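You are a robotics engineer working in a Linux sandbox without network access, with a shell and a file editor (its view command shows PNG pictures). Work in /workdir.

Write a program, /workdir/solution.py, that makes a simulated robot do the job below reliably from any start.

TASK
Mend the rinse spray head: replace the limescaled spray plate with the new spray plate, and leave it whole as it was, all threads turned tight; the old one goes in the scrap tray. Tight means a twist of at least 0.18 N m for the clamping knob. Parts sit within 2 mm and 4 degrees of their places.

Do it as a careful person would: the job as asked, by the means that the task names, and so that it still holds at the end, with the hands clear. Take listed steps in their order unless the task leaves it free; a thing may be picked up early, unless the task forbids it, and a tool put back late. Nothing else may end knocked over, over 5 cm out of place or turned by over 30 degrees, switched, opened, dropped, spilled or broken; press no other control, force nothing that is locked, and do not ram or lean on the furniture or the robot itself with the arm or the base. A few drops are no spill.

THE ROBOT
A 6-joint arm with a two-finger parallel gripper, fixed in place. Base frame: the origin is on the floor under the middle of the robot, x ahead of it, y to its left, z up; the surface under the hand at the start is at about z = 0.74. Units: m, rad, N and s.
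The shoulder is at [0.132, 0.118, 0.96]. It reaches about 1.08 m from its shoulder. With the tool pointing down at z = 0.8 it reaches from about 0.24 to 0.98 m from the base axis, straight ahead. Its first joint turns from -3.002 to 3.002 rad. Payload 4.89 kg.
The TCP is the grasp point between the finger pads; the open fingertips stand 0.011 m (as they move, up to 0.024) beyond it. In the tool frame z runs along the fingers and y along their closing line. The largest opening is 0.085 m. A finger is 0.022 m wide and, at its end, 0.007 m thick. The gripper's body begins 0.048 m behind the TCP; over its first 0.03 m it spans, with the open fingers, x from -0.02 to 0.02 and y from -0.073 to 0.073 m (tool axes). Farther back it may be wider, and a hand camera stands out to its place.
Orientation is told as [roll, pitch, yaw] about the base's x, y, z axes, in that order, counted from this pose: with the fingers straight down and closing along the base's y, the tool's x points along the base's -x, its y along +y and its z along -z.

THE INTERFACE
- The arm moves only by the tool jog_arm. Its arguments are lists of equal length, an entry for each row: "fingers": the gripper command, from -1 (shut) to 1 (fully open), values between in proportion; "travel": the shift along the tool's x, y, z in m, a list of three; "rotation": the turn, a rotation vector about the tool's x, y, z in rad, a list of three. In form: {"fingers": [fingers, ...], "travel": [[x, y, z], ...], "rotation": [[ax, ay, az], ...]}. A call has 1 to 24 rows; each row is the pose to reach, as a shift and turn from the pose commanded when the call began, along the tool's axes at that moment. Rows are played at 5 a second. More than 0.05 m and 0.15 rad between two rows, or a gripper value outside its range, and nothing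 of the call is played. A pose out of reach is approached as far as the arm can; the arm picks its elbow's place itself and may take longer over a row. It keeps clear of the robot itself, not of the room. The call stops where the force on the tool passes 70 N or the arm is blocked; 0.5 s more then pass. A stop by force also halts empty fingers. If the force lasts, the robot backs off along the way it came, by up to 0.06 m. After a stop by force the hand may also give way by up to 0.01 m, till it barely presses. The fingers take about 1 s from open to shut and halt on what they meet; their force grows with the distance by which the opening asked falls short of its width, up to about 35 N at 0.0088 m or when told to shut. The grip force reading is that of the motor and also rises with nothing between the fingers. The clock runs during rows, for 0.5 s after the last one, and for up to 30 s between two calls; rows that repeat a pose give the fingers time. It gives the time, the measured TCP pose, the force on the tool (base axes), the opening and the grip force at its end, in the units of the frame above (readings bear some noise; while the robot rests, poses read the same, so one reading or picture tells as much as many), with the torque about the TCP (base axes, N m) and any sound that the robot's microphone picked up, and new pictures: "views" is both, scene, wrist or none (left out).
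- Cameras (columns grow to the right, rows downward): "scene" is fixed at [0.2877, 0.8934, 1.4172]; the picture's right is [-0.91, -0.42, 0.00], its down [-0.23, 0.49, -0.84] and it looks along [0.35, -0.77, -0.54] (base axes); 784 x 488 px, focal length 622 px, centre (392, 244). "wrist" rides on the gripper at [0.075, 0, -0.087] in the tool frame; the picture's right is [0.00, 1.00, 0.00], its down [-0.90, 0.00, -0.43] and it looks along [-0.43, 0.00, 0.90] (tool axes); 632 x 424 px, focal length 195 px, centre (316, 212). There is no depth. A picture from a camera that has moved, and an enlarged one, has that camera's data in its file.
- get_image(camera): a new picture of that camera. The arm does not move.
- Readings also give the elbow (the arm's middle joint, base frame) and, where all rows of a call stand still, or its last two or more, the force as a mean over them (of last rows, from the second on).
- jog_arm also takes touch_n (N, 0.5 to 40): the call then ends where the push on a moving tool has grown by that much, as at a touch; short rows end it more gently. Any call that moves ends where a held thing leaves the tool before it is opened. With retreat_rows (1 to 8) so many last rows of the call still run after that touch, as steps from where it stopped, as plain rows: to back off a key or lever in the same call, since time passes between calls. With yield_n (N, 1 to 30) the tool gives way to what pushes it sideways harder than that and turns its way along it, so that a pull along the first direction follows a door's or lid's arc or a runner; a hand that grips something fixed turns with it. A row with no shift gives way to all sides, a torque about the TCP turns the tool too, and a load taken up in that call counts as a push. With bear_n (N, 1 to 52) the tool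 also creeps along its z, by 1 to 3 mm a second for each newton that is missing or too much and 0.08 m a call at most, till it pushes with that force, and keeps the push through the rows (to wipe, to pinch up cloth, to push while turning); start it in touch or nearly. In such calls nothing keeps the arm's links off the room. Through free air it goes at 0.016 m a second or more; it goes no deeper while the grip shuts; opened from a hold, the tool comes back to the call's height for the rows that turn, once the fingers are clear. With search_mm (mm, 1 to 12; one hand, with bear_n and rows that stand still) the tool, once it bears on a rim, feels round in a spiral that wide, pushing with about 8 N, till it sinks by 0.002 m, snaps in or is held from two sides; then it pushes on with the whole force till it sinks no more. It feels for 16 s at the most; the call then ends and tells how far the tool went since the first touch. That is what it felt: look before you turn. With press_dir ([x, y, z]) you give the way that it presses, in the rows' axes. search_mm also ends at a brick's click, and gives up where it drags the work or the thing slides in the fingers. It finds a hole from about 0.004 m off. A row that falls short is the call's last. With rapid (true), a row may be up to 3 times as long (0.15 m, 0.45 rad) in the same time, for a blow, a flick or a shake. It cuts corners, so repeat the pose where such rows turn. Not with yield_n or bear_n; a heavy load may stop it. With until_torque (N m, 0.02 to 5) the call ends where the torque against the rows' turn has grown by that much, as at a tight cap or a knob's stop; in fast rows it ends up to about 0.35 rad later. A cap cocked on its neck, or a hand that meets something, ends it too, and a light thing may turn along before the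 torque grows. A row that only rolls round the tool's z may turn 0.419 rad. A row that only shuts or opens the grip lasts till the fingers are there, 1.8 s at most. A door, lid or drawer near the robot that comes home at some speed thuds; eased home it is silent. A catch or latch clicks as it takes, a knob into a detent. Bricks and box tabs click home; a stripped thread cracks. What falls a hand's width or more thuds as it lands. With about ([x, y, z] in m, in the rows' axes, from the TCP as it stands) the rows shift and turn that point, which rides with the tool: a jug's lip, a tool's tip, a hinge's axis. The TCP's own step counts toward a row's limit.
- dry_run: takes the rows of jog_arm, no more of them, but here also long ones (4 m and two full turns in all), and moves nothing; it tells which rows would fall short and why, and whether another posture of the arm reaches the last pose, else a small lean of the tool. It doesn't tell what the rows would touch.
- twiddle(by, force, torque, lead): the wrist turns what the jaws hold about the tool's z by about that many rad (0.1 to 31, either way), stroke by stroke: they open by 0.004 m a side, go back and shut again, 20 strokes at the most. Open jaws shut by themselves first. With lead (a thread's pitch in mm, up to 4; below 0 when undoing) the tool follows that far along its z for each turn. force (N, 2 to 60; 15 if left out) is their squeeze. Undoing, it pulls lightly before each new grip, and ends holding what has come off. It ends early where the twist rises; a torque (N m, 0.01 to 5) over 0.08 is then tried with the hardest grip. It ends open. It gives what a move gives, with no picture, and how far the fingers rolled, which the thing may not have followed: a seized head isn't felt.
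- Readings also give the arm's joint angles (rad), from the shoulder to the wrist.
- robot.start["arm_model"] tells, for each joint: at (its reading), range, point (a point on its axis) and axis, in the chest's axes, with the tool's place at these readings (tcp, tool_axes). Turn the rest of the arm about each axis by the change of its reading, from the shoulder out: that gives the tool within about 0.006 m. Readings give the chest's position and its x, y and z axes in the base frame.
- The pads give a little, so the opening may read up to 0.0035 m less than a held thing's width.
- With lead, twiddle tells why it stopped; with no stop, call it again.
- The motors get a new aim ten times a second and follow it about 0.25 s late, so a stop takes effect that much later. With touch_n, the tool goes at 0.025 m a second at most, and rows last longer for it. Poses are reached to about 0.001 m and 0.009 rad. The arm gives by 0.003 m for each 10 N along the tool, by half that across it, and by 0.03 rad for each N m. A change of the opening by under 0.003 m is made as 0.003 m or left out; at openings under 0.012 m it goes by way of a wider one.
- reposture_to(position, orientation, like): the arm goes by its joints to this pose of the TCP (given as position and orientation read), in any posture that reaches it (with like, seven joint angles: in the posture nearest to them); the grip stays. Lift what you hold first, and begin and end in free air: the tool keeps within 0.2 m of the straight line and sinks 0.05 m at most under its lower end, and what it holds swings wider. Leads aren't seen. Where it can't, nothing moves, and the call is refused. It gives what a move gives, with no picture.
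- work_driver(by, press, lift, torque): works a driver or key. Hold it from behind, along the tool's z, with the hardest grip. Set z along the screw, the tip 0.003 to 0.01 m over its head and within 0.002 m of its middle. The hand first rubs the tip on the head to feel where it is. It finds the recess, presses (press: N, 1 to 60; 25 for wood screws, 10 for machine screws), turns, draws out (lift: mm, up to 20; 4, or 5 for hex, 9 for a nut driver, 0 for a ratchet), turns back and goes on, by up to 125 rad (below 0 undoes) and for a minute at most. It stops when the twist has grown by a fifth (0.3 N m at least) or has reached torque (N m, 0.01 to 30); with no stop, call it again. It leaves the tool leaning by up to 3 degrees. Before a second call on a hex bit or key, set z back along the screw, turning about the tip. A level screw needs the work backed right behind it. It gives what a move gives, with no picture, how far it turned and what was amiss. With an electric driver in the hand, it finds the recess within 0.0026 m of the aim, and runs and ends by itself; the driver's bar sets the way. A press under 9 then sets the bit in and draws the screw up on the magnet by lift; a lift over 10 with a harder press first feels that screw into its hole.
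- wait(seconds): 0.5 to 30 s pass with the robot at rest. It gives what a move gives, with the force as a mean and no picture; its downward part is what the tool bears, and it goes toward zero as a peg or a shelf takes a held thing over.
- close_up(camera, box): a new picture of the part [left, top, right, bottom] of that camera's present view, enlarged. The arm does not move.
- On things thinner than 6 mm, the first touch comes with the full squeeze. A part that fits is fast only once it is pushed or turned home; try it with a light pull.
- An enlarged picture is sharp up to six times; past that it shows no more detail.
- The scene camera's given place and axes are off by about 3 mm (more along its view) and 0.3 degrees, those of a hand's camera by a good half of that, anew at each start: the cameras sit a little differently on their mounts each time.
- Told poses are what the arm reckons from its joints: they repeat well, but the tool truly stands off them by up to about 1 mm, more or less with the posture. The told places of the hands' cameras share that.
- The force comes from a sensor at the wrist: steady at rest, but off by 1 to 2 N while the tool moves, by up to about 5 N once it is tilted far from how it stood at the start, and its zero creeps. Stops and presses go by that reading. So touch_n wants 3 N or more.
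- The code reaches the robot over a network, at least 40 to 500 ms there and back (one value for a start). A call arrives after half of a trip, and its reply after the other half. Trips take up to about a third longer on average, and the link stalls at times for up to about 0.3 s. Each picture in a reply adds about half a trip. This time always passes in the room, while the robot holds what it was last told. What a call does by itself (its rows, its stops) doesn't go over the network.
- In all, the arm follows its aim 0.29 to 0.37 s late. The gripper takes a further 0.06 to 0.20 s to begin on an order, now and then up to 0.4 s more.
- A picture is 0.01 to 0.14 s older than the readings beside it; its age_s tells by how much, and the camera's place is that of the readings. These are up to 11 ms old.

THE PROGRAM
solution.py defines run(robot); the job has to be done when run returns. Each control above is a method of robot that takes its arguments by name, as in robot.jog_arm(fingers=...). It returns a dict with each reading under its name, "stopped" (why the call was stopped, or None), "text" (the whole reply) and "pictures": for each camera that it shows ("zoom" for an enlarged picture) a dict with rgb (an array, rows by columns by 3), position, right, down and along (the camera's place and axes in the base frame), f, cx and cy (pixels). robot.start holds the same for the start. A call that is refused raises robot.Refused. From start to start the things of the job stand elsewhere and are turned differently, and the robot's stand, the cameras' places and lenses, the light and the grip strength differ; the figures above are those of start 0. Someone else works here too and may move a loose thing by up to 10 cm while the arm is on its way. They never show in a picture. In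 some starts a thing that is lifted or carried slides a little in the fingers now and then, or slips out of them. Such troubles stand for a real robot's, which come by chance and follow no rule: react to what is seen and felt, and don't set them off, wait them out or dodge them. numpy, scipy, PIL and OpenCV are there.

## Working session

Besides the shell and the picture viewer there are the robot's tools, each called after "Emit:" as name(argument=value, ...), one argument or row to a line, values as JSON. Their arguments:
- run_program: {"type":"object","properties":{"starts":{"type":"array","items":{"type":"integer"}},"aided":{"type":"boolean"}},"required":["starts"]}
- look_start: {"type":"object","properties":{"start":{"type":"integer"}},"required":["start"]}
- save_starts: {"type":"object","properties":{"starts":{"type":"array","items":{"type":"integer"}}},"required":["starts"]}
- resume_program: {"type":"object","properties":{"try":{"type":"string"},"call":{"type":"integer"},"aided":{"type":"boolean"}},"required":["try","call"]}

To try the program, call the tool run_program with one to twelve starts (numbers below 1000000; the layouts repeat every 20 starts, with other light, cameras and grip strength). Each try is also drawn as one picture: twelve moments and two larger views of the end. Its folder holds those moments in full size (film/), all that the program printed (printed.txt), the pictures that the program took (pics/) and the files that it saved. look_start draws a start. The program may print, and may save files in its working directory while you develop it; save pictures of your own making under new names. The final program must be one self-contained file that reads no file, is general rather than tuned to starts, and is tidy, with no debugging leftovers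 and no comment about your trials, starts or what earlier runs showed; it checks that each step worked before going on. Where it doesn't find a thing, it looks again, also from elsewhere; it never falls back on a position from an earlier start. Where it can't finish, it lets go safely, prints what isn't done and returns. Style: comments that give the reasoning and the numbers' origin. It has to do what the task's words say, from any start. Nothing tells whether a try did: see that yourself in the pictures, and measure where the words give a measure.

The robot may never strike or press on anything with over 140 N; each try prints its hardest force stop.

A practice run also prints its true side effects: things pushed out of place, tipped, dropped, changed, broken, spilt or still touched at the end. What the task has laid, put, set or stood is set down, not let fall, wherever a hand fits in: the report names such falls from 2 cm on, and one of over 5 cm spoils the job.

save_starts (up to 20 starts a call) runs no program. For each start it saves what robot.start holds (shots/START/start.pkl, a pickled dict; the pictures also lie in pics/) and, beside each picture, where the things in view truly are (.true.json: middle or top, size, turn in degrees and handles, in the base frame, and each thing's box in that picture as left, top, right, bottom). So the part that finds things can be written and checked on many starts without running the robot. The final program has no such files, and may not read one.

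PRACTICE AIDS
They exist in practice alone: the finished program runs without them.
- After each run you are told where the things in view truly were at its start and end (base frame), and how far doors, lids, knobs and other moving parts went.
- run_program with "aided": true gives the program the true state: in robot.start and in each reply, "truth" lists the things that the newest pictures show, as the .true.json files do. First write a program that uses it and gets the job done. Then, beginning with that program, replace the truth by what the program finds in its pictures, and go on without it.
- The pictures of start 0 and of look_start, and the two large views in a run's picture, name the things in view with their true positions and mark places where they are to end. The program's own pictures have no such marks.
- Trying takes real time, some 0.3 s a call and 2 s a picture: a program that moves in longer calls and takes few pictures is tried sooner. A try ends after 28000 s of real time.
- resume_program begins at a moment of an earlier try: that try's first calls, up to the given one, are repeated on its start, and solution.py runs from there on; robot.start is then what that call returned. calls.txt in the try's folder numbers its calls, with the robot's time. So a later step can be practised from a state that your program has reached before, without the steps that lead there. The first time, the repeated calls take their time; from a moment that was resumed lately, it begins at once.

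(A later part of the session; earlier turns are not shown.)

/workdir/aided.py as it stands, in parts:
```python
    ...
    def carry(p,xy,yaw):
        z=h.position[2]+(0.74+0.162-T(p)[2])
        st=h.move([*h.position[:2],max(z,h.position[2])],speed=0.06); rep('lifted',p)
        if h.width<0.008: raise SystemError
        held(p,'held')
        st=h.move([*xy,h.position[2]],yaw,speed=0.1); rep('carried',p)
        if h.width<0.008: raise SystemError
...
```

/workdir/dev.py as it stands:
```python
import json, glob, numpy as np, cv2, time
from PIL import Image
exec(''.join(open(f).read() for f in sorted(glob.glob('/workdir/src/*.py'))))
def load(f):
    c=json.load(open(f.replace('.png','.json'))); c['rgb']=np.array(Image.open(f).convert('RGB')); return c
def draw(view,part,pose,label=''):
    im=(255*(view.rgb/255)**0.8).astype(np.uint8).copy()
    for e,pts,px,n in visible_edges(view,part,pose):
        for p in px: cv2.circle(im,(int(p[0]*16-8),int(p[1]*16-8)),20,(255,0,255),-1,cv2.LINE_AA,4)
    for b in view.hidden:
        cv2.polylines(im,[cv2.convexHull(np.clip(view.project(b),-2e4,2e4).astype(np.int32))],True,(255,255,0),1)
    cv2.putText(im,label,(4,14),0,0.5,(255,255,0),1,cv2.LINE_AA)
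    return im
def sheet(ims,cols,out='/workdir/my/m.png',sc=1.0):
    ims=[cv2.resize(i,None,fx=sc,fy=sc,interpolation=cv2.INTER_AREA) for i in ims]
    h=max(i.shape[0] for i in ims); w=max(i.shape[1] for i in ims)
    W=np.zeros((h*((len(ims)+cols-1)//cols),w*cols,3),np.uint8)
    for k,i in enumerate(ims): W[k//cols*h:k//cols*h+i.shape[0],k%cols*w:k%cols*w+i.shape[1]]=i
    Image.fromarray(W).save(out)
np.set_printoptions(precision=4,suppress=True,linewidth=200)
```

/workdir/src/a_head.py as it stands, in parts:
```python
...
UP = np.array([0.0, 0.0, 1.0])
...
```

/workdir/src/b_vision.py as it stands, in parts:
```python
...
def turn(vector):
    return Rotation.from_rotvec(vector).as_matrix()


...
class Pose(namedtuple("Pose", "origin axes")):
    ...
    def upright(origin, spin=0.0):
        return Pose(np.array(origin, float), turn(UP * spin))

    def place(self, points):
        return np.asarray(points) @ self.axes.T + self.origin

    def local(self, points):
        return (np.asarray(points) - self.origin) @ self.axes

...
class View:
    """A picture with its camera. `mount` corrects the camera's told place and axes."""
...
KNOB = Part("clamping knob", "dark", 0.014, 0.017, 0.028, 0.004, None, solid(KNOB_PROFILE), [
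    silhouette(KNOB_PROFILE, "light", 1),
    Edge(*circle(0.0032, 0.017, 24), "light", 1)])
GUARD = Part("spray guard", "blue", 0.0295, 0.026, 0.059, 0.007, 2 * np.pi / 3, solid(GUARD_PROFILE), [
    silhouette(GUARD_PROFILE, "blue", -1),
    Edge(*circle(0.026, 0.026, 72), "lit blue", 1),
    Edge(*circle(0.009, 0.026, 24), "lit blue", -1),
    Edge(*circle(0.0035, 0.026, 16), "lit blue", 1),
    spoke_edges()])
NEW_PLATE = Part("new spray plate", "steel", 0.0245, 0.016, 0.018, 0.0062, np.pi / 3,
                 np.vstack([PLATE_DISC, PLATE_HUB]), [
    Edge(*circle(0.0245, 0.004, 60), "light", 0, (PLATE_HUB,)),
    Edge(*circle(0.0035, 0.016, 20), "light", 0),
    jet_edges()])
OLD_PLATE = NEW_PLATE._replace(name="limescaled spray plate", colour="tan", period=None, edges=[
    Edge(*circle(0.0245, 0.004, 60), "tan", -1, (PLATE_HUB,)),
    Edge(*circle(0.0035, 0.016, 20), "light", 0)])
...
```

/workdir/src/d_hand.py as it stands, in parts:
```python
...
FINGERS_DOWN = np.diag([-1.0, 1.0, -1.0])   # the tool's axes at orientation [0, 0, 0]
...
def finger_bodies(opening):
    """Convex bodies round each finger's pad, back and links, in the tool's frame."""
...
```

Emit:
run_program(
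  starts=[1,2,3,6,13,17],
  aided=true,
)

```text
start 1: the program ran to its end; ended at 292 s after 188 calls; force stops 0; side effects: none; picture: runs/008_start1/film.png
truly, at the start (base frame, m): new spray plate middle [0.506, -0.573, 0.748], turned 77.0 degrees; spray guard middle [0.395, -0.595, 0.866], turned -90.0 degrees; clamping knob middle [0.395, -0.595, 0.887], turned -90.0 degrees; limescaled spray plate middle [0.395, -0.595, 0.863], turned -90.0 degrees; scrap tray top [0.47, -0.434, 0.744], turned -88.0 degrees
truly, at the end (base frame, m): new spray plate middle [0.395, -0.595, 0.863], turned 130.0 degrees; spray guard middle [0.395, -0.595, 0.866], turned -97.0 degrees; clamping knob middle [0.395, -0.595, 0.893], turned 43.0 degrees; limescaled spray plate middle [0.472, -0.434, 0.752], turned -138.0 degrees; scrap tray top [0.47, -0.434, 0.744], turned -88.0 degrees; scrap tray middle [0.47, -0.434, 0.752], turned -88.0 degrees; spray head leaflet middle [0.714, -0.595, 0.873], turned -90.0 degrees
, -0.4, 0.2] -0.01 0.0576 38.1  spray gu rel [  0.4  -0.5 -27.2] yaw -98.0 tilt 0 []
159 held at stud 245.1 [0.3946, -0.5955, 0.9282] [0.0, -0.003, -1.251] [-0.5, -0.4, 0.2] -0.01 0.0576 38.1  spray gu rel [  0.4  -0.5 -27.2] yaw -98.0 tilt 0 []
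163 aimed 249.1 [0.3949, -0.5942, 0.9279] [-0.004, -0.003, -1.245] [0.1, 0.0, 0.3] -0.02 0.0576 37.6  spray gu rel [  0.1  -0.8 -26.9] yaw -97.0 tilt 0 []
164 down 253.5 [0.395, -0.5943, 0.8799] [-0.004, -0.002, -1.245] [-0.2, -0.5, 1.2] -0.01 0.0576 37.6 stopped in row 18: the force on the tool changed by as much as was asked; the commanded po spray gu rel [  0.   -0.7 -26.9] yaw -97.0 tilt 0 []
169 over 261.5 [0.3953, -0.7351, 0.9347] [-0.002, -0.009, 1.39] [-0.3, 0.2, 0.3] -0.03 0.0504 0.0  clamping rel [-3.000e-01  1.000e-01 -1.952e+02] yaw -11.0 tilt 0 []
172 near 268.2 [0.3944, -0.7358, 0.7967] [0.002, -0.002, 1.386] [-0.1, -0.3, 0.8] -0.01 0.0504 0.1  clamping rel [  0.6   0.8 -57.2] yaw -11.0 tilt 0 []
175 gripped 271.3 [0.3952, -0.7349, 0.7672] [-0.005, 0.003, 1.386] [0.0, -0.4, 0.6] 0.01 0.028 42.6  clamping rel [ -0.2  -0.1 -26.7] yaw -11.0 tilt 0 []
176 lifted 275.1 [0.3952, -0.7344, 0.9288] [0.002, 0.002, 1.386] [-0.2, 0.0, 0.1] -0.02 0.028 42.4  clamping rel [ -0.2   0.4 -27.3] yaw -11.0 tilt 1 []
177 held 275.1 [0.3952, -0.7344, 0.9288] [0.002, 0.002, 1.386] [-0.2, 0.0, 0.1] -0.02 0.028 42.4  clamping rel [ -0.2   0.4 -27.3] yaw -11.0 tilt 1 []
178 carried 277.4 [0.3951, -0.595, 0.9286] [0.0, -0.004, 1.45] [-0.2, 0.2, -0.2] -0.01 0.028 43.4  clamping rel [ -0.1   0.  -27.1] yaw -8.0 tilt 1 []
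179 held at stud 277.4 [0.3951, -0.595, 0.9286] [0.0, -0.004, 1.45] [-0.2, 0.2, -0.2] -0.01 0.028 43.4  clamping rel [ -0.1   0.  -27.1] yaw -8.0 tilt 1 []
183 aimed 281.4 [0.3949, -0.5951, 0.9293] [0.0, -0.003, 1.449] [-0.3, -0.1, 0.0] -0.04 0.028 42.9  clamping rel [  0.1   0.1 -26.8] yaw -8.0 tilt 1 []
184 down 283.6 [0.3949, -0.5954, 0.9121] [0.0, -0.003, 1.449] [-0.1, -0.1, 0.6] 0.0 0.028 42.9 stopped in row 8: the force on the tool changed by as much as was asked; the commanded pos clamping rel [  0.1   0.4 -27.6] yaw -8.0 tilt 0 []
185 start 287.6 [0.3955, -0.5952, 0.9114] [0.0, 0.0, 2.334] [0.7, 2.7, 4.7] 0.02 0.028 43.1  clamping rel [ -0.5   0.2 -26.9] yaw 43.0 tilt 0 []
186 pull 289.2 [0.3955, -0.5952, 0.9114] [0.0, 0.0, 2.334] [0.1, 0.6, 0.3] -0.01 0.028 42.5 stopped in row 4: the force on the tool changed by as much as was asked; the commanded pos clamping rel [ -0.5   0.2 -26.9] yaw 43.0 tilt 0 []

start 2: the program ran to its end; ended at 295 s after 194 calls; force stops 0; side effects: none; picture: runs/008_start2/film.png
truly, at the start (base frame, m): new spray plate middle [0.68, 0.308, 0.748], turned 26.0 degrees; spray guard middle [0.545, 0.305, 0.866], turned -90.0 degrees; clamping knob middle [0.545, 0.305, 0.887], turned -90.0 degrees; limescaled spray plate middle [0.545, 0.305, 0.863], turned -90.0 degrees; scrap tray top [0.637, 0.431, 0.744], turned -95.0 degrees; pan support middle [0.695, -0.12, 0.771], turned -110.0 degrees; small burner cap middle [0.528, -0.21, 0.747], turned -90.0 degrees
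truly, at the end (base frame, m): new spray plate middle [0.545, 0.305, 0.863], turned -83.0 degrees; spray guard middle [0.545, 0.304, 0.866], turned -90.0 degrees; clamping knob middle [0.545, 0.305, 0.893], turned 41.0 degrees; limescaled spray plate middle [0.636, 0.432, 0.752], turned 121.0 degrees; scrap tray top [0.637, 0.431, 0.744], turned -95.0 degrees; scrap tray middle [0.637, 0.431, 0.752], turned -95.0 degrees; spray head leaflet middle [0.88, 0.306, 0.873], turned -90.0 degrees
0, -0.004, 0.323] [0.0, 0.3, -0.7] -0.01 0.0584 30.2  spray gu rel [ -1.2   0.2 -26.7] yaw -89.0 tilt 0 []
162 held at stud 246.3 [0.5452, 0.3048, 0.9287] [0.0, -0.004, 0.323] [0.0, 0.3, -0.7] -0.01 0.0584 30.2  spray gu rel [ -1.2   0.2 -26.7] yaw -89.0 tilt 0 []
166 aimed 250.4 [0.5462, 0.3052, 0.928] [0.009, 0.0, 0.312] [0.1, 0.1, 0.1] -0.01 0.0584 29.4  spray gu rel [ -1.2  -0.2 -26. ] yaw -90.0 tilt 0 []
167 down 255.0 [0.5467, 0.3047, 0.8794] [0.009, -0.001, 0.312] [0.1, -0.5, 0.8] 0.01 0.0584 30.1 stopped in row 19: the force on the tool changed by as much as was asked; the commanded po spray gu rel [ -1.7  -0.7 -26.4] yaw -90.0 tilt 0 []
172 over 260.7 [0.5473, 0.1666, 0.9345] [-0.003, -0.002, 1.588] [-0.1, 0.5, 0.4] -0.01 0.0504 0.1  clamping rel [  -0.3   -0.6 -195. ] yaw -92.0 tilt 0 []
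175 near 267.3 [0.5468, 0.1662, 0.797] [-0.003, 0.0, 1.586] [0.1, 0.6, 0.4] 0.0 0.0504 0.1  clamping rel [  0.2  -0.2 -57.5] yaw -92.0 tilt 0 []
181 gripped 273.3 [0.5468, 0.1659, 0.767] [0.004, -0.005, 1.586] [0.3, 0.0, 0.1] -0.01 0.0281 30.2  clamping rel [  0.2   0.1 -26.5] yaw -92.0 tilt 0 []
182 lifted 277.1 [0.5463, 0.1661, 0.929] [0.002, 0.005, 1.586] [-0.2, 0.6, -0.2] -0.02 0.0281 30.0  clamping rel [ -0.3  -0.1 -26.5] yaw -92.0 tilt 1 []
183 held 277.1 [0.5463, 0.1661, 0.929] [0.002, 0.005, 1.586] [-0.2, 0.6, -0.2] -0.02 0.0281 30.0  clamping rel [ -0.3  -0.1 -26.5] yaw -92.0 tilt 1 []
184 carried 280.2 [0.5456, 0.3049, 0.9286] [-0.011, 0.003, 3.025] [0.5, -0.3, 0.3] -0.01 0.0281 29.2  clamping rel [  0.4   0.1 -26.1] yaw -9.0 tilt 1 []
185 held at stud 280.2 [0.5456, 0.3049, 0.9286] [-0.011, 0.003, 3.025] [0.5, -0.3, 0.3] -0.01 0.0281 29.2  clamping rel [  0.4   1.1 -26.1] yaw -9.0 tilt 1 []
189 aimed 284.3 [0.5445, 0.3044, 0.9283] [0.007, -0.002, 3.022] [0.1, 0.2, 0.2] -0.01 0.0281 30.1  clamping rel [  0.5  -0.4 -26.8] yaw -9.0 tilt 0 []
190 down 286.6 [0.5449, 0.3049, 0.9116] [0.007, -0.002, 3.025] [-0.2, 0.8, 1.6] 0.0 0.0281 29.7 stopped in row 8: the force on the tool changed by as much as was asked; the commanded pos clamping rel [  0.1   0.1 -27.1] yaw -9.0 tilt 0 []
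191 start 290.6 [0.5446, 0.3046, 0.9103] [0.002, 0.0, -2.374] [1.8, 2.2, 5.3] 0.03 0.0281 29.8  clamping rel [  0.4   0.4 -25.8] yaw 41.0 tilt 0 []
192 pull 292.4 [0.5446, 0.3046, 0.9104] [0.0, 0.0, -2.374] [-0.1, 0.4, -0.1] -0.01 0.0281 29.7 stopped in row 4: the force on the tool changed by as much as was asked; the commanded pos clamping rel [  0.4   0.4 -25.9] yaw 41.0 tilt 0 []

start 3: the program ran to its end; ended at 292 s after 180 calls; force stops 0; side effects: none; picture: runs/008_start3/film.png
truly, at the start (base frame, m): new spray plate middle [0.236, -0.723, 0.748], turned -61.0 degrees; spray guard middle [0.405, -0.595, 0.866], turned 180.0 degrees; clamping knob middle [0.405, -0.595, 0.887], turned 180.0 degrees; limescaled spray plate middle [0.405, -0.595, 0.863], turned 180.0 degrees; scrap tray top [0.369, -0.723, 0.744], turned 67.0 degrees
truly, at the end (base frame, m): new spray plate middle [0.404, -0.595, 0.863], turned -124.0 degrees; spray guard middle [0.405, -0.595, 0.866], turned -174.0 degrees; clamping knob middle [0.405, -0.595, 0.893], turned -46.0 degrees; limescaled spray plate middle [0.369, -0.724, 0.752], turned -38.0 degrees; scrap tray top [0.369, -0.723, 0.744], turned 67.0 degrees; scrap tray middle [0.369, -0.723, 0.752], turned 67.0 degrees; spray head leaflet middle [0.405, -0.914, 0.873], turned 180.0 degrees
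3, -0.2, 0.0] 0.0 0.058 36.8  spray gu rel [  0.1  -0.6 -26.7] yaw -177.0 tilt 0 []
147 held at stud 235.7 [0.4049, -0.5954, 0.9287] [-0.002, -0.005, -1.241] [0.3, -0.2, 0.0] 0.0 0.058 36.8  spray gu rel [  0.1  -0.6 -26.7] yaw -177.0 tilt 1 []
151 aimed 239.8 [0.4043, -0.5947, 0.9286] [0.005, -0.002, -1.246] [0.4, -0.6, 0.1] 0.0 0.058 36.3  spray gu rel [ -0.3  -0.3 -26.6] yaw -178.0 tilt 1 []
152 down 244.3 [0.4051, -0.5947, 0.8801] [0.005, -0.002, -1.237] [0.6, -0.4, 0.9] 0.01 0.0575 35.2 stopped in row 19: the force on the tool changed by as much as was asked; the commanded po spray gu rel [ -0.1  -0.3 -27.1] yaw -174.0 tilt 1 []
157 over 251.2 [0.5452, -0.5958, 0.935] [-0.004, -0.003, 3.131] [0.2, -0.4, 0.4] -0.01 0.0504 0.0  clamping rel [  -0.2   -0.2 -195.5] yaw -1.0 tilt 0 []
160 near 257.9 [0.5451, -0.5964, 0.7964] [0.003, 0.002, 3.131] [0.3, 0.0, 0.7] 0.01 0.0504 0.1  clamping rel [ -0.1   0.4 -56.9] yaw -1.0 tilt 0 []
166 gripped 264.0 [0.5451, -0.596, 0.7667] [0.003, 0.002, 3.131] [0.5, -0.5, 0.5] 0.0 0.0281 38.6  clamping rel [ -0.1   0.  -26.2] yaw -2.0 tilt 1 []
167 lifted 267.7 [0.545, -0.596, 0.9283] [-0.003, -0.002, 3.131] [0.4, -0.4, -0.4] -0.02 0.0281 39.1  clamping rel [  0.    0.  -26.8] yaw -2.0 tilt 0 []
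168 held 267.7 [0.545, -0.596, 0.9283] [-0.003, -0.002, 3.131] [0.4, -0.4, -0.4] -0.02 0.0281 39.1  clamping rel [  0.    0.  -26.8] yaw -2.0 tilt 0 []
170 carried 276.5 [0.4045, -0.5954, 0.9276] [-0.002, 0.004, 1.461] [1.2, -0.4, 0.2] 0.0 0.0281 38.5  clamping rel [ -0.5  -0.6 -26.1] yaw -97.0 tilt 0 []
171 held at stud 276.5 [0.4045, -0.5954, 0.9276] [-0.002, 0.004, 1.461] [1.2, -0.4, 0.2] 0.0 0.0281 38.5  clamping rel [ -0.5  -0.6 -26.1] yaw -97.0 tilt 0 []
175 aimed 280.6 [0.4063, -0.5947, 0.9285] [0.003, -0.004, 1.459] [0.3, -0.3, 0.3] 0.0 0.0281 38.6  clamping rel [ -0.3  -0.3 -27. ] yaw -97.0 tilt 1 []
176 down 282.9 [0.405, -0.5946, 0.9115] [0.003, -0.004, 1.459] [0.2, -1.0, 0.8] 0.0 0.0281 38.7 stopped in row 8: the force on the tool changed by as much as was asked; the commanded pos clamping rel [  0.   -0.4 -27. ] yaw -97.0 tilt 0 []
177 start 286.9 [0.4051, -0.5945, 0.9109] [0.004, 0.0, 2.348] [-2.8, -0.2, 4.7] 0.02 0.0281 38.8  clamping rel [ -0.1  -0.5 -26.4] yaw -46.0 tilt 0 []
178 pull 288.8 [0.4051, -0.5945, 0.9109] [0.004, -0.002, 2.344] [-2.2, -1.5, 0.0] 0.01 0.0281 38.7 stopped in row 4: the force on the tool changed by as much as was asked; the commanded pos clamping rel [ -0.1  -0.5 -26.4] yaw -46.0 tilt 0 []

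start 6: the program ran to its end; ended at 347 s after 188 calls; force stops 0; side effects: none; picture: runs/008_start6/film.png
truly, at the start (base frame, m): new spray plate middle [0.635, -0.524, 0.748], turned -114.0 degrees; spray guard middle [0.417, -0.495, 0.866], turned -45.0 degrees; clamping knob middle [0.417, -0.495, 0.887], turned -45.0 degrees; limescaled spray plate middle [0.417, -0.495, 0.863], turned -45.0 degrees; scrap tray top [0.477, -0.409, 0.744], turned -115.0 degrees; scrap tray middle [0.477, -0.409, 0.752], turned -115.0 degrees; spray head leaflet middle [0.626, -0.284, 0.873], turned -46.0 degrees
truly, at the end (base frame, m): new spray plate middle [0.417, -0.495, 0.863], turned -42.0 degrees; spray guard middle [0.417, -0.495, 0.866], turned -43.0 degrees; clamping knob middle [0.417, -0.495, 0.893], turned 90.0 degrees; limescaled spray plate middle [0.478, -0.41, 0.752], turned -103.0 degrees; scrap tray top [0.477, -0.409, 0.744], turned -115.0 degrees; scrap tray middle [0.477, -0.409, 0.752], turned -115.0 degrees; spray head leaflet middle [0.626, -0.284, 0.873], turned -46.0 degrees
84] [-0.002, -0.002, -1.161] [0.1, -0.6, 0.2] -0.01 0.058 32.4  spray gu rel [  0.    0.5 -26.4] yaw -44.0 tilt 0 []
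158 held at stud 286.4 [0.417, -0.4955, 0.9284] [-0.002, -0.002, -1.161] [0.1, -0.6, 0.2] -0.01 0.058 32.4  spray gu rel [  0.    0.5 -27.4] yaw -44.0 tilt 0 []
162 aimed 291.4 [0.4158, -0.4953, 0.9287] [-0.001, -0.002, -1.161] [-0.1, 0.1, 0.3] -0.01 0.058 32.6  spray gu rel [  0.2   0.3 -26.7] yaw -44.0 tilt 0 []
163 down 295.7 [0.4163, -0.4956, 0.8855] [0.0, -0.002, -1.161] [0.3, 0.2, 0.2] 0.01 0.058 32.0 stopped in row 17: the force on the tool changed by as much as was asked; the commanded po spray gu rel [  0.7   0.6 -26.5] yaw -44.0 tilt 0 []
168 over 304.3 [0.516, -0.5953, 0.9351] [-0.004, -0.003, 2.485] [-0.2, -0.1, 0.1] 0.0 0.05 0.2  clamping rel [   0.     0.3 -195.6] yaw 91.0 tilt 0 []
171 near 311.7 [0.5156, -0.5951, 0.7962] [0.0, 0.002, 2.483] [-0.2, 0.1, 0.7] 0.0 0.05 0.1  clamping rel [  0.4   0.1 -56.7] yaw 91.0 tilt 0 []
177 gripped 318.9 [0.5163, -0.5949, 0.7679] [0.002, -0.01, 2.484] [-0.3, 0.1, 0.5] -0.01 0.0275 32.7  clamping rel [ -0.3  -0.1 -27.4] yaw 92.0 tilt 1 []
178 lifted 323.4 [0.5161, -0.5947, 0.9293] [0.0, 0.0, 2.484] [0.0, -0.1, -0.1] -0.01 0.0275 32.5  clamping rel [ -0.1   0.7 -27.8] yaw 92.0 tilt 1 []
179 held 323.4 [0.5161, -0.5947, 0.9293] [0.0, 0.0, 2.484] [0.0, -0.1, -0.1] -0.01 0.0275 32.5  clamping rel [ -0.1   0.7 -27.8] yaw 92.0 tilt 1 []
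181 carried 333.8 [0.4173, -0.4948, 0.9298] [0.0, 0.0, 1.536] [-0.2, 0.1, 0.2] -0.01 0.0275 32.5  clamping rel [  0.7   0.8 -28.3] yaw 37.0 tilt 1 []
182 held at stud 333.8 [0.4173, -0.4948, 0.9298] [0.0, 0.0, 1.536] [-0.2, 0.1, 0.2] -0.01 0.0275 32.5  clamping rel [  0.7   0.8 -28.3] yaw 37.0 tilt 1 []
183 aimed 335.3 [0.4162, -0.4959, 0.9296] [0.0, 0.0, 1.536] [0.0, 0.1, 0.3] -0.01 0.0275 32.7  clamping rel [  0.8   0.9 -28.1] yaw 37.0 tilt 1 []
184 down 337.8 [0.4167, -0.4955, 0.9132] [0.002, -0.002, 1.534] [-0.1, -0.3, 1.0] 0.0 0.0275 32.7 stopped in row 8: the force on the tool changed by as much as was asked; the commanded pos clamping rel [  0.3   0.5 -28.7] yaw 38.0 tilt 0 []
185 start 341.9 [0.4169, -0.4953, 0.9122] [0.0, 0.004, 2.426] [2.1, 1.4, 5.1] 0.03 0.0275 32.6  clamping rel [  0.1   0.3 -27.7] yaw 90.0 tilt 0 []
186 pull 343.6 [0.417, -0.4952, 0.9122] [0.007, 0.005, 2.423] [-0.2, 0.7, 0.3] -0.02 0.0275 32.4 stopped in row 4: the force on the tool changed by as much as was asked; the commanded pos clamping rel [  0.    0.2 -27.7] yaw 90.0 tilt 0 []

start 13: the program ran to its end; ended at 289 s after 186 calls; force stops 0; side effects: none; picture: runs/008_start13/film.png
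truly, at the start (base frame, m): new spray plate middle [0.651, 0.168, 0.748], turned 0.0 degrees; spray guard middle [0.545, 0.155, 0.866], turned -90.0 degrees; clamping knob middle [0.545, 0.155, 0.887], turned -90.0 degrees; limescaled spray plate middle [0.545, 0.155, 0.863], turned -90.0 degrees; scrap tray top [0.571, 0.298, 0.744], turned -83.0 degrees; scrap tray middle [0.571, 0.298, 0.752], turned -83.0 degrees
truly, at the end (base frame, m): new spray plate middle [0.544, 0.155, 0.863], turned 115.0 degrees; spray guard middle [0.545, 0.155, 0.866], turned -91.0 degrees; clamping knob middle [0.545, 0.155, 0.893], turned 42.0 degrees; limescaled spray plate middle [0.572, 0.299, 0.752], turned 167.0 degrees; scrap tray top [0.571, 0.298, 0.744], turned -83.0 degrees; scrap tray middle [0.571, 0.298, 0.752], turned -83.0 degrees; spray head leaflet middle [0.864, 0.155, 0.873], turned -90.0 degrees
002, -0.002, 0.039] [-0.4, 0.6, -0.1] 0.01 0.0588 38.2  spray gu rel [  0.2   0.1 -26. ] yaw -91.0 tilt 0 []
154 held at stud 239.5 [0.5458, 0.1539, 0.928] [0.002, -0.002, 0.039] [-0.4, 0.6, -0.1] 0.01 0.0588 38.2  spray gu rel [  0.2   0.1 -26. ] yaw -91.0 tilt 1 []
158 aimed 243.8 [0.5454, 0.1553, 0.928] [0.004, -0.003, 0.038] [0.0, 0.1, -0.1] 0.0 0.0588 37.8  spray gu rel [ -0.4  -0.3 -26. ] yaw -91.0 tilt 1 []
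159 down 248.3 [0.5452, 0.1548, 0.8789] [0.002, -0.003, 0.038] [0.0, -0.2, 0.4] 0.02 0.0588 38.2 stopped in row 19: the force on the tool changed by as much as was asked; the commanded po spray gu rel [ -0.2   0.2 -25.9] yaw -91.0 tilt 0 []
164 over 254.5 [0.5459, 0.0158, 0.9353] [0.003, -0.004, 1.58] [-0.1, 0.9, -0.2] -0.01 0.0504 0.0  clamping rel [ 1.000e-01  2.000e-01 -1.958e+02] yaw -75.0 tilt 0 []
167 near 261.2 [0.5461, 0.0159, 0.7966] [0.0, 0.005, 1.578] [-0.2, 0.4, 0.1] 0.01 0.0504 0.0  clamping rel [ -0.1   0.1 -57.1] yaw -75.0 tilt 0 []
173 gripped 267.7 [0.5459, 0.0151, 0.7671] [-0.003, 0.005, 1.578] [0.1, 0.6, 0.7] 0.01 0.0272 38.7  clamping rel [  0.1   0.9 -26.6] yaw -75.0 tilt 0 []
174 lifted 271.5 [0.5455, 0.0152, 0.9284] [0.0, -0.002, 1.578] [0.2, 0.3, -0.6] 0.0 0.0272 38.4  clamping rel [ -0.5   0.8 -26.9] yaw -75.0 tilt 1 []
175 held 271.5 [0.5455, 0.0152, 0.9284] [0.0, -0.002, 1.578] [0.2, 0.3, -0.6] 0.0 0.0272 38.4  clamping rel [ -0.5   0.8 -26.9] yaw -75.0 tilt 1 []
176 carried 274.3 [0.5447, 0.1547, 0.9285] [-0.007, 0.0, 2.747] [0.1, -0.4, -0.5] 0.0 0.0272 38.3  clamping rel [ -0.7   0.3 -27. ] yaw -8.0 tilt 0 []
177 held at stud 274.3 [0.5447, 0.1547, 0.9285] [-0.007, 0.0, 2.747] [0.1, -0.4, -0.5] 0.0 0.0272 38.3  clamping rel [ -0.7   1.3 -27. ] yaw -8.0 tilt 0 []
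181 aimed 278.6 [0.546, 0.1537, 0.9284] [-0.003, 0.0, 2.745] [-0.5, 0.3, 0.0] 0.01 0.0272 39.1  clamping rel [  0.    0.3 -26.9] yaw -8.0 tilt 0 []
182 down 280.6 [0.546, 0.1539, 0.9155] [-0.005, 0.0, 2.745] [-1.0, 0.7, 0.3] 0.0 0.0272 38.7 stopped in row 7: the force on the tool changed by as much as was asked; the commanded pos clamping rel [  0.    0.1 -27. ] yaw -8.0 tilt 0 []
183 start 284.7 [0.5455, 0.1553, 0.9115] [0.0, 0.0, -2.649] [-4.8, 4.7, 5.0] 0.02 0.0272 39.4  clamping rel [ -0.5  -0.3 -27. ] yaw 43.0 tilt 0 []
184 pull 286.3 [0.5455, 0.1553, 0.9116] [-0.002, 0.0, -2.656] [-2.4, 3.0, 0.1] 0.03 0.0272 38.5 stopped in row 4: the force on the tool changed by as much as was asked; the commanded pos clamping rel [ -0.5  -0.3 -27.1] yaw 42.0 tilt 0 []

start 17: the program ran to its end; ended at 272 s after 190 calls; force stops 0; side effects: none; picture: runs/008_start17/film.png
truly, at the start (base frame, m): new spray plate middle [0.728, 0.261, 0.748], turned -145.0 degrees; spray guard middle [0.645, 0.255, 0.866], turned -90.0 degrees; clamping knob middle [0.645, 0.255, 0.887], turned -90.0 degrees; limescaled spray plate middle [0.645, 0.255, 0.863], turned -90.0 degrees; scrap tray top [0.774, 0.389, 0.744], turned -101.0 degrees; small burner cap middle [0.628, -0.26, 0.747], turned -90.0 degrees; large burner head middle [0.628, -0.35, 0.753], turned -20.0 degrees; pan support middle [0.795, -0.17, 0.771], turned -110.0 degrees
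truly, at the end (base frame, m): new spray plate middle [0.645, 0.256, 0.863], turned 107.0 degrees; spray guard middle [0.645, 0.255, 0.866], turned -91.0 degrees; clamping knob middle [0.645, 0.255, 0.893], turned 43.0 degrees; limescaled spray plate middle [0.774, 0.389, 0.752], turned 124.0 degrees; scrap tray top [0.774, 0.389, 0.744], turned -101.0 degrees; scrap tray middle [0.774, 0.389, 0.752], turned -101.0 degrees; spray head leaflet middle [0.964, 0.255, 0.873], turned -90.0 degrees
6  -0.7 -26.1] yaw -56.0 tilt 1 []
158 carried 227.3 [0.6456, 0.2556, 0.9291] [0.005, -0.004, 0.201] [-0.5, -0.5, -0.2] 0.01 0.0578 35.2  spray gu rel [ -0.6   0.4 -26.1] yaw -91.0 tilt 0 []
159 held at stud 227.3 [0.6456, 0.2556, 0.9291] [0.005, -0.004, 0.201] [-0.5, -0.5, -0.2] 0.01 0.0578 35.2  spray gu rel [ -0.6   0.4 -26.1] yaw -91.0 tilt 0 []
163 aimed 230.8 [0.6455, 0.2542, 0.93] [-0.007, 0.0, 0.202] [-0.4, -0.3, 0.0] -0.02 0.0578 34.8  spray gu rel [ -0.5  -0.2 -26. ] yaw -91.0 tilt 1 []
164 down 235.2 [0.6458, 0.2553, 0.8792] [-0.006, 0.0, 0.203] [0.2, 0.0, 0.2] 0.0 0.0578 34.6 stopped in row 19: the force on the tool changed by as much as was asked; the commanded po spray gu rel [ -0.8  -0.3 -26.2] yaw -91.0 tilt 1 []
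169 over 240.7 [0.6447, 0.1156, 0.9354] [-0.005, 0.0, 1.573] [-0.1, -0.2, 0.0] 0.0 0.0505 0.1  clamping rel [   0.3    0.4 -195.9] yaw -84.0 tilt 0 []
172 near 247.1 [0.6448, 0.1156, 0.7967] [0.007, -0.002, 1.571] [-0.1, -0.8, 0.0] 0.01 0.0505 0.0  clamping rel [  0.2   0.4 -57.2] yaw -84.0 tilt 0 []
178 gripped 252.5 [0.6453, 0.1164, 0.7676] [-0.005, 0.002, 1.571] [-0.2, -0.3, 0.0] 0.01 0.0277 35.8  clamping rel [ -0.3  -0.4 -27.1] yaw -84.0 tilt 1 []
179 lifted 256.0 [0.6456, 0.1158, 0.9299] [0.005, -0.001, 1.571] [-0.1, -0.6, -0.7] -0.02 0.0277 35.6  clamping rel [ -0.6   0.2 -27.4] yaw -84.0 tilt 0 []
180 held 256.0 [0.6456, 0.1158, 0.9299] [0.005, -0.001, 1.571] [-0.1, -0.6, -0.7] -0.02 0.0277 35.6  clamping rel [ -0.6   0.2 -27.4] yaw -84.0 tilt 0 []
181 carried 258.8 [0.6455, 0.2552, 0.93] [-0.002, 0.002, 2.897] [0.2, -0.5, -0.5] 0.01 0.0277 34.9  clamping rel [  0.5  -0.2 -27.5] yaw -8.0 tilt 0 []
182 held at stud 258.8 [0.6455, 0.2552, 0.93] [-0.002, 0.002, 2.897] [0.2, -0.5, -0.5] 0.01 0.0277 34.9  clamping rel [  0.5  -0.2 -27.5] yaw -8.0 tilt 0 []
185 aimed 261.4 [0.6447, 0.2552, 0.93] [0.003, -0.003, 2.894] [-0.2, -0.4, 0.0] 0.01 0.0277 35.9  clamping rel [  0.3  -0.2 -27.5] yaw -8.0 tilt 0 []
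186 down 263.6 [0.6445, 0.255, 0.9126] [0.0, 0.002, 2.894] [0.1, -0.6, 0.3] -0.01 0.0277 35.8 stopped in row 8: the force on the tool changed by as much as was asked; the commanded pos clamping rel [  0.5   0.  -28.1] yaw -8.0 tilt 0 []
187 start 267.5 [0.6448, 0.2545, 0.9118] [0.002, 0.0, -2.506] [-1.1, -0.8, 4.5] 0.05 0.0277 35.7  clamping rel [  0.2   0.5 -27.3] yaw 43.0 tilt 0 []
188 pull 268.9 [0.6448, 0.2545, 0.9118] [0.002, 0.0, -2.506] [0.2, -0.2, -2.6] 0.0 0.0277 35.7  clamping rel [  0.2   0.5 -27.3] yaw 43.0 tilt 0 []
```

```bash
cd /workdir; cat >> dev.py <<'EOF'
import pickle
def log(run): return pickle.load(open(f'/workdir/runs/{run}/log.pkl','rb'))
def tool(e):
    n=e['now']; return Pose(np.array(n['position']),Rotation.from_euler('xyz',n['orientation']).as_matrix()@FINGERS_DOWN)
EOF
cat > t2.py <<'EOF'
from dev import *
L=log('008_start6')
cmd=None
for a,b in zip(L,L[1:]):
    if b['call']!='jog_arm': continue
    if cmd is None or (a['stopped'] and a['call']=='jog_arm'): cmd=tool(a)
    g,t,r,n=b['last_row']
    cmd=cmd.carry(Pose(np.array(t),turn(r)))
    if 95<b['n']<166 and not b['stopped']:
        print(b['n'],n,'cmd d',np.round(tool(a).axes@t*1000,1),'meas d',np.round((tool(b).origin-tool(a).origin)*1000,1),'err',np.round((tool(b).origin-cmd.origin)*1000,1),np.round(Rotation.from_matrix(tool(b).axes@cmd.axes.T).as_rotvec()*1000))
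    elif 95<b['n']<166: print(b['n'],'stop')
EOF
python3 t2.py
```

```text
97 5 cmd d [-0. -0. 49.] meas d [-0.2 -0.2 48.5] err [0.6 0.3 0.4] [-2.  5.  2.]
99 20 cmd d [  -0.3 -141.    -0. ] meas d [  -0.4 -141.6   -0.7] err [ 0.8 -0.3 -0. ] [ 0.  4. -3.]
100 8 cmd d [  -0.    0. -149.] meas d [  -0.5    0.5 -148.8] err [-0.3  0.3  0.2] [0. 4. 2.]
102 stop
103 2 cmd d [0. 0. 0.] meas d [0. 0. 0.] err [0. 0. 0.] [0. 2. 0.]
104 2 cmd d [ 0.  0. 40.] meas d [-0.1  0.  40.2] err [-0.  -0.   0.2] [0. 2. 0.]
106 4 cmd d [  0.    0.  128.6] meas d [  0.1  -0.3 128.9] err [ 0.3 -0.3  0.5] [0. 0. 0.]
107 20 cmd d [  0.1 141.7  -0.3] meas d [  0.7 142.1  -0.8] err [0.9 0.1 0. ] [-5.  3. -6.]
109 3 cmd d [ -0.6  -0.4 -48.9] meas d [ -1.6  -0.5 -49. ] err [-0.2 -0.3 -0.1] [ 4. -0. -4.]
110 1 cmd d [1.  0.1 0.1] meas d [1.4 0.3 0.4] err [ 0.2 -0.1  0.2] [ 3.  4. -2.]
111 1 cmd d [-0.4 -0.2 -0.3] meas d [-0.1 -0.1  0. ] err [0.5 0.  0.5] [ 2. -1.  0.]
112 1 cmd d [-0.3 -0.1 -0.3] meas d [ 0.2  0.3 -1.2] err [ 1.   0.4 -0.4] [1. 1. 2.]
113 2 cmd d [0. 0. 0.] meas d [0.  0.  0.1] err [ 1.   0.4 -0.3] [-0.  3.  2.]
115 4 cmd d [ 0. -0. 47.] meas d [-0.1 -0.3 47.6] err [1.  0.1 0.3] [-4.  7.  2.]
117 8 cmd d [59.6 85.9  0. ] meas d [59.5 85.3  0.5] err [ 0.7 -0.3  0.1] [ 1.  1. -1.]
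119 8 cmd d [   0.   -0. -147.] meas d [   0.3   -0.2 -147. ] err [ 0.9 -0.3  0.1] [ 2. -6.  0.]
121 stop
122 2 cmd d [0. 0. 0.] meas d [0.  0.  0.1] err [0.  0.  0.1] [0. 0. 0.]
123 2 cmd d [ 0. -0. 40.] meas d [-0.9  0.  39.7] err [-0.9  0.  -0.2] [-1.  3.  0.]
125 4 cmd d [ -0.   -0.  121.4] meas d [ -0.7   0.  121.6] err [-1.2  0.2  0. ] [-1. -3. -0.]
126 5 cmd d [ 159.3 -114.2   -0.2] meas d [ 159.3 -114.4   -0.2] err [-1.2 -0.   0.6] [-4. -3. -5.]
129 4 cmd d [   0.     0.2 -139. ] meas d [   0.3    0.5 -139. ] err [-0.5 -0.3  0.6] [-5. -1. -5.]
131 2 cmd d [ -0.3  -0.3 -25.4] meas d [ -0.7  -0.5 -25.5] err [-0.9 -0.6  0.5] [-6.  0. -5.]
132 1 cmd d [0.4 0.2 0.1] meas d [ 0.1  0.  -0.2] err [-1.2 -0.8  0.2] [-7.  2. -5.]
133 1 cmd d [0.3 0.2 0.3] meas d [1.  0.3 0.1] err [-0.5 -0.7  0. ] [ 2. -5. -4.]
134 1 cmd d [-0.7 -0.1  0.2] meas d [-1.1 -0.3  1.1] err [-0.9 -0.9  0.9] [ 0. -3. -3.]
135 2 cmd d [0. 0. 0.] meas d [ 0.1  0.  -1. ] err [-0.8 -0.9 -0.1] [ 0. -3. -3.]
137 14 cmd d [ -0.   0. 162.] meas d [ -0.1   0.8 162.5] err [-1.4 -0.2  0.4] [-1. -2. -3.]
139 11 cmd d [-217.6   28.4   -0. ] meas d [-217.8   28.    -0.2] err [-1.5  0.1 -0.2] [-3. -2. -2.]
141 1 cmd d [0. 0. 0.] meas d [0.2 0.1 0. ] err [-1.3  0.2 -0.2] [-5. -4.  0.]
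142 stop
143 2 cmd d [0. 0. 0.] meas d [0. 0. 0.] err [0. 0. 0.] [0. 0. 0.]
144 2 cmd d [-0.   0.  49.4] meas d [-0.1  0.3 49.8] err [-0.1  0.3  0.4] [ 6. -2. -0.]
146 20 cmd d [   0.2 -142.2   -0.4] meas d [   0.8 -142.7   -0.8] err [ 0.5 -0.2 -0.9] [ 7.  5. -4.]
149 4 cmd d [  -0.6    0.5 -128.6] meas d [  -0.5    0.  -128.2] err [-0.1  0.2 -0.5] [ 3.  6. -6.]
151 3 cmd d [ -0.1   0.5 -40.1] meas d [ -0.3   0.6 -40.2] err [-0.5  0.4 -0.5] [ 2. -1. -6.]
152 1 cmd d [ 0.2 -0.1  0.1] meas d [0.1 0.  0.2] err [-0.6  0.5 -0.4] [ 0. -1. -6.]
153 2 cmd d [0. 0. 0.] meas d [0.  0.1 0.1] err [-0.6  0.6 -0.3] [ 0. -1. -6.]
155 14 cmd d [ -0.  -0. 162.] meas d [  0.3  -0.5 161.6] err [-0.5  0.1 -0.7] [ 5. -1. -6.]
157 20 cmd d [ -0.2 142.3   0. ] meas d [ -0.2 141.8   0.3] err [ 0.3 -0.4  0.4] [3. 0. 1.]
159 1 cmd d [0. 0. 0.] meas d [ 0.2  0.1 -0.5] err [ 0.5 -0.3 -0.1] [0. 1. 1.]
160 1 cmd d [-0.2 -0.1  0.5] meas d [0. 0. 1.] err [ 0.7 -0.2  0.4] [-3.  3.  1.]
161 1 cmd d [-0.2 -0.1 -0.5] meas d [ 0.   0.1 -1.1] err [ 0.9 -0.  -0.2] [5. 3. 1.]
162 1 cmd d [-0.2 -0.2  0.6] meas d [-1.4  0.   0.9] err [-0.3  0.2  0.1] [2. 4. 1.]
163 stop
164 2 cmd d [0. 0. 0.] meas d [0. 0. 0.] err [0. 0. 0.] [0. 0. 0.]
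165 2 cmd d [ 0.  -0.  49.5] meas d [ 0.1 -0.1 49.4] err [ 0.1 -0.1 -0.1] [-4. -2. -0.]
```

```bash
cd /workdir; cat >> dev.py <<'EOF'
PARTS={p.name:p for p in (KNOB,GUARD,OLD_PLATE,NEW_PLATE)}
def events(run):
    """moves of things that are not explained by the hand"""
    L=log(run); out=[]
    for a,b in zip(L,L[1:]):
        for k,x in b['truth'].items():
            y=a['truth'].get(k)
            if not y or 'centre' not in x or 'centre' not in y: continue
            d=np.array(x['centre'])-y['centre']
            ra,rb=tool(a).local(y['centre']),tool(b).local(x['centre'])
            if (np.linalg.norm(d)>0.0025 and np.linalg.norm(ra-rb)>0.0025) or abs(x.get('tilt',0)-y.get('tilt',0))>=4:
                out.append(f"{b['n']} {b['call']} {b['tag']} t={b['now']['clock']} {k[:10]} {y['centre']}->{x['centre']} rel {np.round(ra*1000)}->{np.round(rb*1000)} tilt {y.get('tilt')}->{x.get('tilt')} w={b['now']['width']} {(b['stopped'] or '')[:70]}")
    return out
def pictures(run):
    L=log(run); files=sorted(glob.glob(f'/workdir/runs/{run}/pics/*.json')); files=[f for f in files if 'true' not in f and '/000_' not in f]
    meta=[json.load(open(f)) for f in files]; used=set()
    for e in L:
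        for k,p in e['pics'].items():
            for i,(f,m) in enumerate(zip(files,meta)):
                if i not in used and k in f.split('/')[-1] and np.allclose(m['position'],p['position']) and abs(m['cx']-p['cx'])<1e-6 and abs(m['f']-p['f'])<1e-6:
                    used.add(i); yield e,k,f.replace('.json','.png'); break
def view_of(e,f,mount=np.zeros(6)):
    T=tool(e); return View(load(f),mount,[T.place(b) for b in finger_bodies(e['now']['width'])])
def true_pose(e,p):
    x=e['truth'][p.name]; return Pose.upright(np.array(x['centre'])-UP*p.height/2,np.radians(x['yaw']+(90 if p is GUARD else 0)))
EOF
python3 -c "
from dev import *
for s in (1,2,3,6,13,17):
    print(s); print('\n'.join(events(f'008_start{s}')))
"; grep -E '^[0-9]+ (touch|r|stroke|pull) ' runs/008_start2/printed.txt | cut -c1-150; python3 -c "
from dev import *
ims=[]
for s in (1,2,3,6,13,17):
    P=[(e,f) for e,k,f in pictures(f'008_start{s}')]
    ims.append([draw(view_of(e,f),GUARD,true_pose(e,GUARD)) for e,f in P if e['tag']=='survey'][0])
sheet(ims,3,sc=0.9)
"
```

```text
1
133 jog_arm gripped t=205.2 new spray  [0.507, -0.573, 0.748]->[0.508, -0.573, 0.907] rel [ 0.  0. 22.]->[ 0.  0. 25.] tilt 0->0 w=0.0163 
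2

3

6
164 jog_arm down t=297.6 spray guar [0.417, -0.495, 0.872]->[0.417, -0.495, 0.866] rel [ 0.  1. 13.]->[ 0.  1. 19.] tilt 0->0 w=0.0853 
13
120 jog_arm over t=191.2 new spray  [0.651, 0.168, 0.748]->[0.651, 0.106, 0.748] rel [ -0.   0. 187.]->[-60.  16.  48.] tilt 0->0 w=0.04 
17

9 touch 12.8 [0.5442, 0.3046, 0.9198] [0.005, -0.003, 2.52] [0.3, 0.4, 0.7] 0.01 0.0 23.2 stopped in row 9: the force on the tool changed by as much a
24 r 32.7 [0.545, 0.3049, 0.9075] [0.002, -0.002, -2.283] [0.1, 0.3, -0.1] -0.07 0.0276 30.4   []
25 r 33.7 [0.5449, 0.305, 0.9075] [0.004, -0.003, -2.08] [0.1, 0.5, -0.1] -0.04 0.0276 29.9   []
26 r 34.9 [0.5447, 0.3049, 0.9077] [0.003, 0.0, -1.281] [-0.8, 0.0, 2.1] -0.03 0.0276 30.1   []
27 stroke 37.8 [0.5451, 0.3045, 0.9084] [-0.004, 0.005, 3.129] [0.7, -2.9, 3.3] -0.03 0.0276 29.6  clamping rel [ -0.1   0.5 -28.9] yaw -129.0 tilt 0 
35 stroke 52.4 [0.5458, 0.3047, 0.9082] [0.0, 0.005, 3.126] [2.1, -1.8, -0.2] -0.03 0.0271 29.2  clamping rel [ -0.8   0.3 -27.7] yaw -167.0 tilt 0 []
43 stroke 66.8 [0.5452, 0.305, 0.909] [0.002, 0.0, 3.126] [-0.9, 0.4, 2.9] -0.03 0.0281 30.3  clamping rel [ -0.2   0.  -27.5] yaw 154.0 tilt 0 []
51 stroke 81.0 [0.5452, 0.3048, 0.9113] [-0.002, 0.006, 3.133] [1.2, -1.8, 2.4] -0.03 0.0281 29.9  clamping rel [ -0.2   0.2 -28.8] yaw 115.0 tilt 0 [
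59 stroke 95.0 [0.5451, 0.3048, 0.9107] [0.0, 0.005, 3.128] [-0.1, -0.3, 2.6] -0.04 0.0271 29.4  clamping rel [ -0.1   0.2 -27.2] yaw 76.0 tilt 0 []
67 stroke 109.1 [0.545, 0.3048, 0.9129] [0.0, -0.002, 3.119] [0.1, 0.4, 2.8] -0.05 0.0276 29.1  clamping rel [  0.    0.2 -28.4] yaw 36.0 tilt 0 []
68 pull 110.7 [0.545, 0.3049, 0.9129] [0.0, -0.002, 3.12] [-0.1, 0.3, -0.9] 0.01 0.0276 30.2 stopped in row 4: the force on the tool changed by as muc
76 stroke 124.7 [0.5454, 0.3046, 0.9134] [0.003, 0.0, 3.124] [-1.1, 1.2, 2.8] -0.02 0.0281 29.5  clamping rel [ -0.4   0.4 -27.9] yaw -3.0 tilt 1 []
77 pull 126.3 [0.5456, 0.3044, 0.9165] [0.005, 0.0, 3.122] [0.1, 0.1, -0.9] -0.02 0.0281 29.9  clamping rel [ -0.6   0.6 -28. ] yaw -3.0 tilt 1 []
192 pull 292.4 [0.5446, 0.3046, 0.9104] [0.0, 0.0, -2.374] [-0.1, 0.4, -0.1] -0.01 0.0281 29.7 stopped in row 4: the force on the tool changed by as m
```

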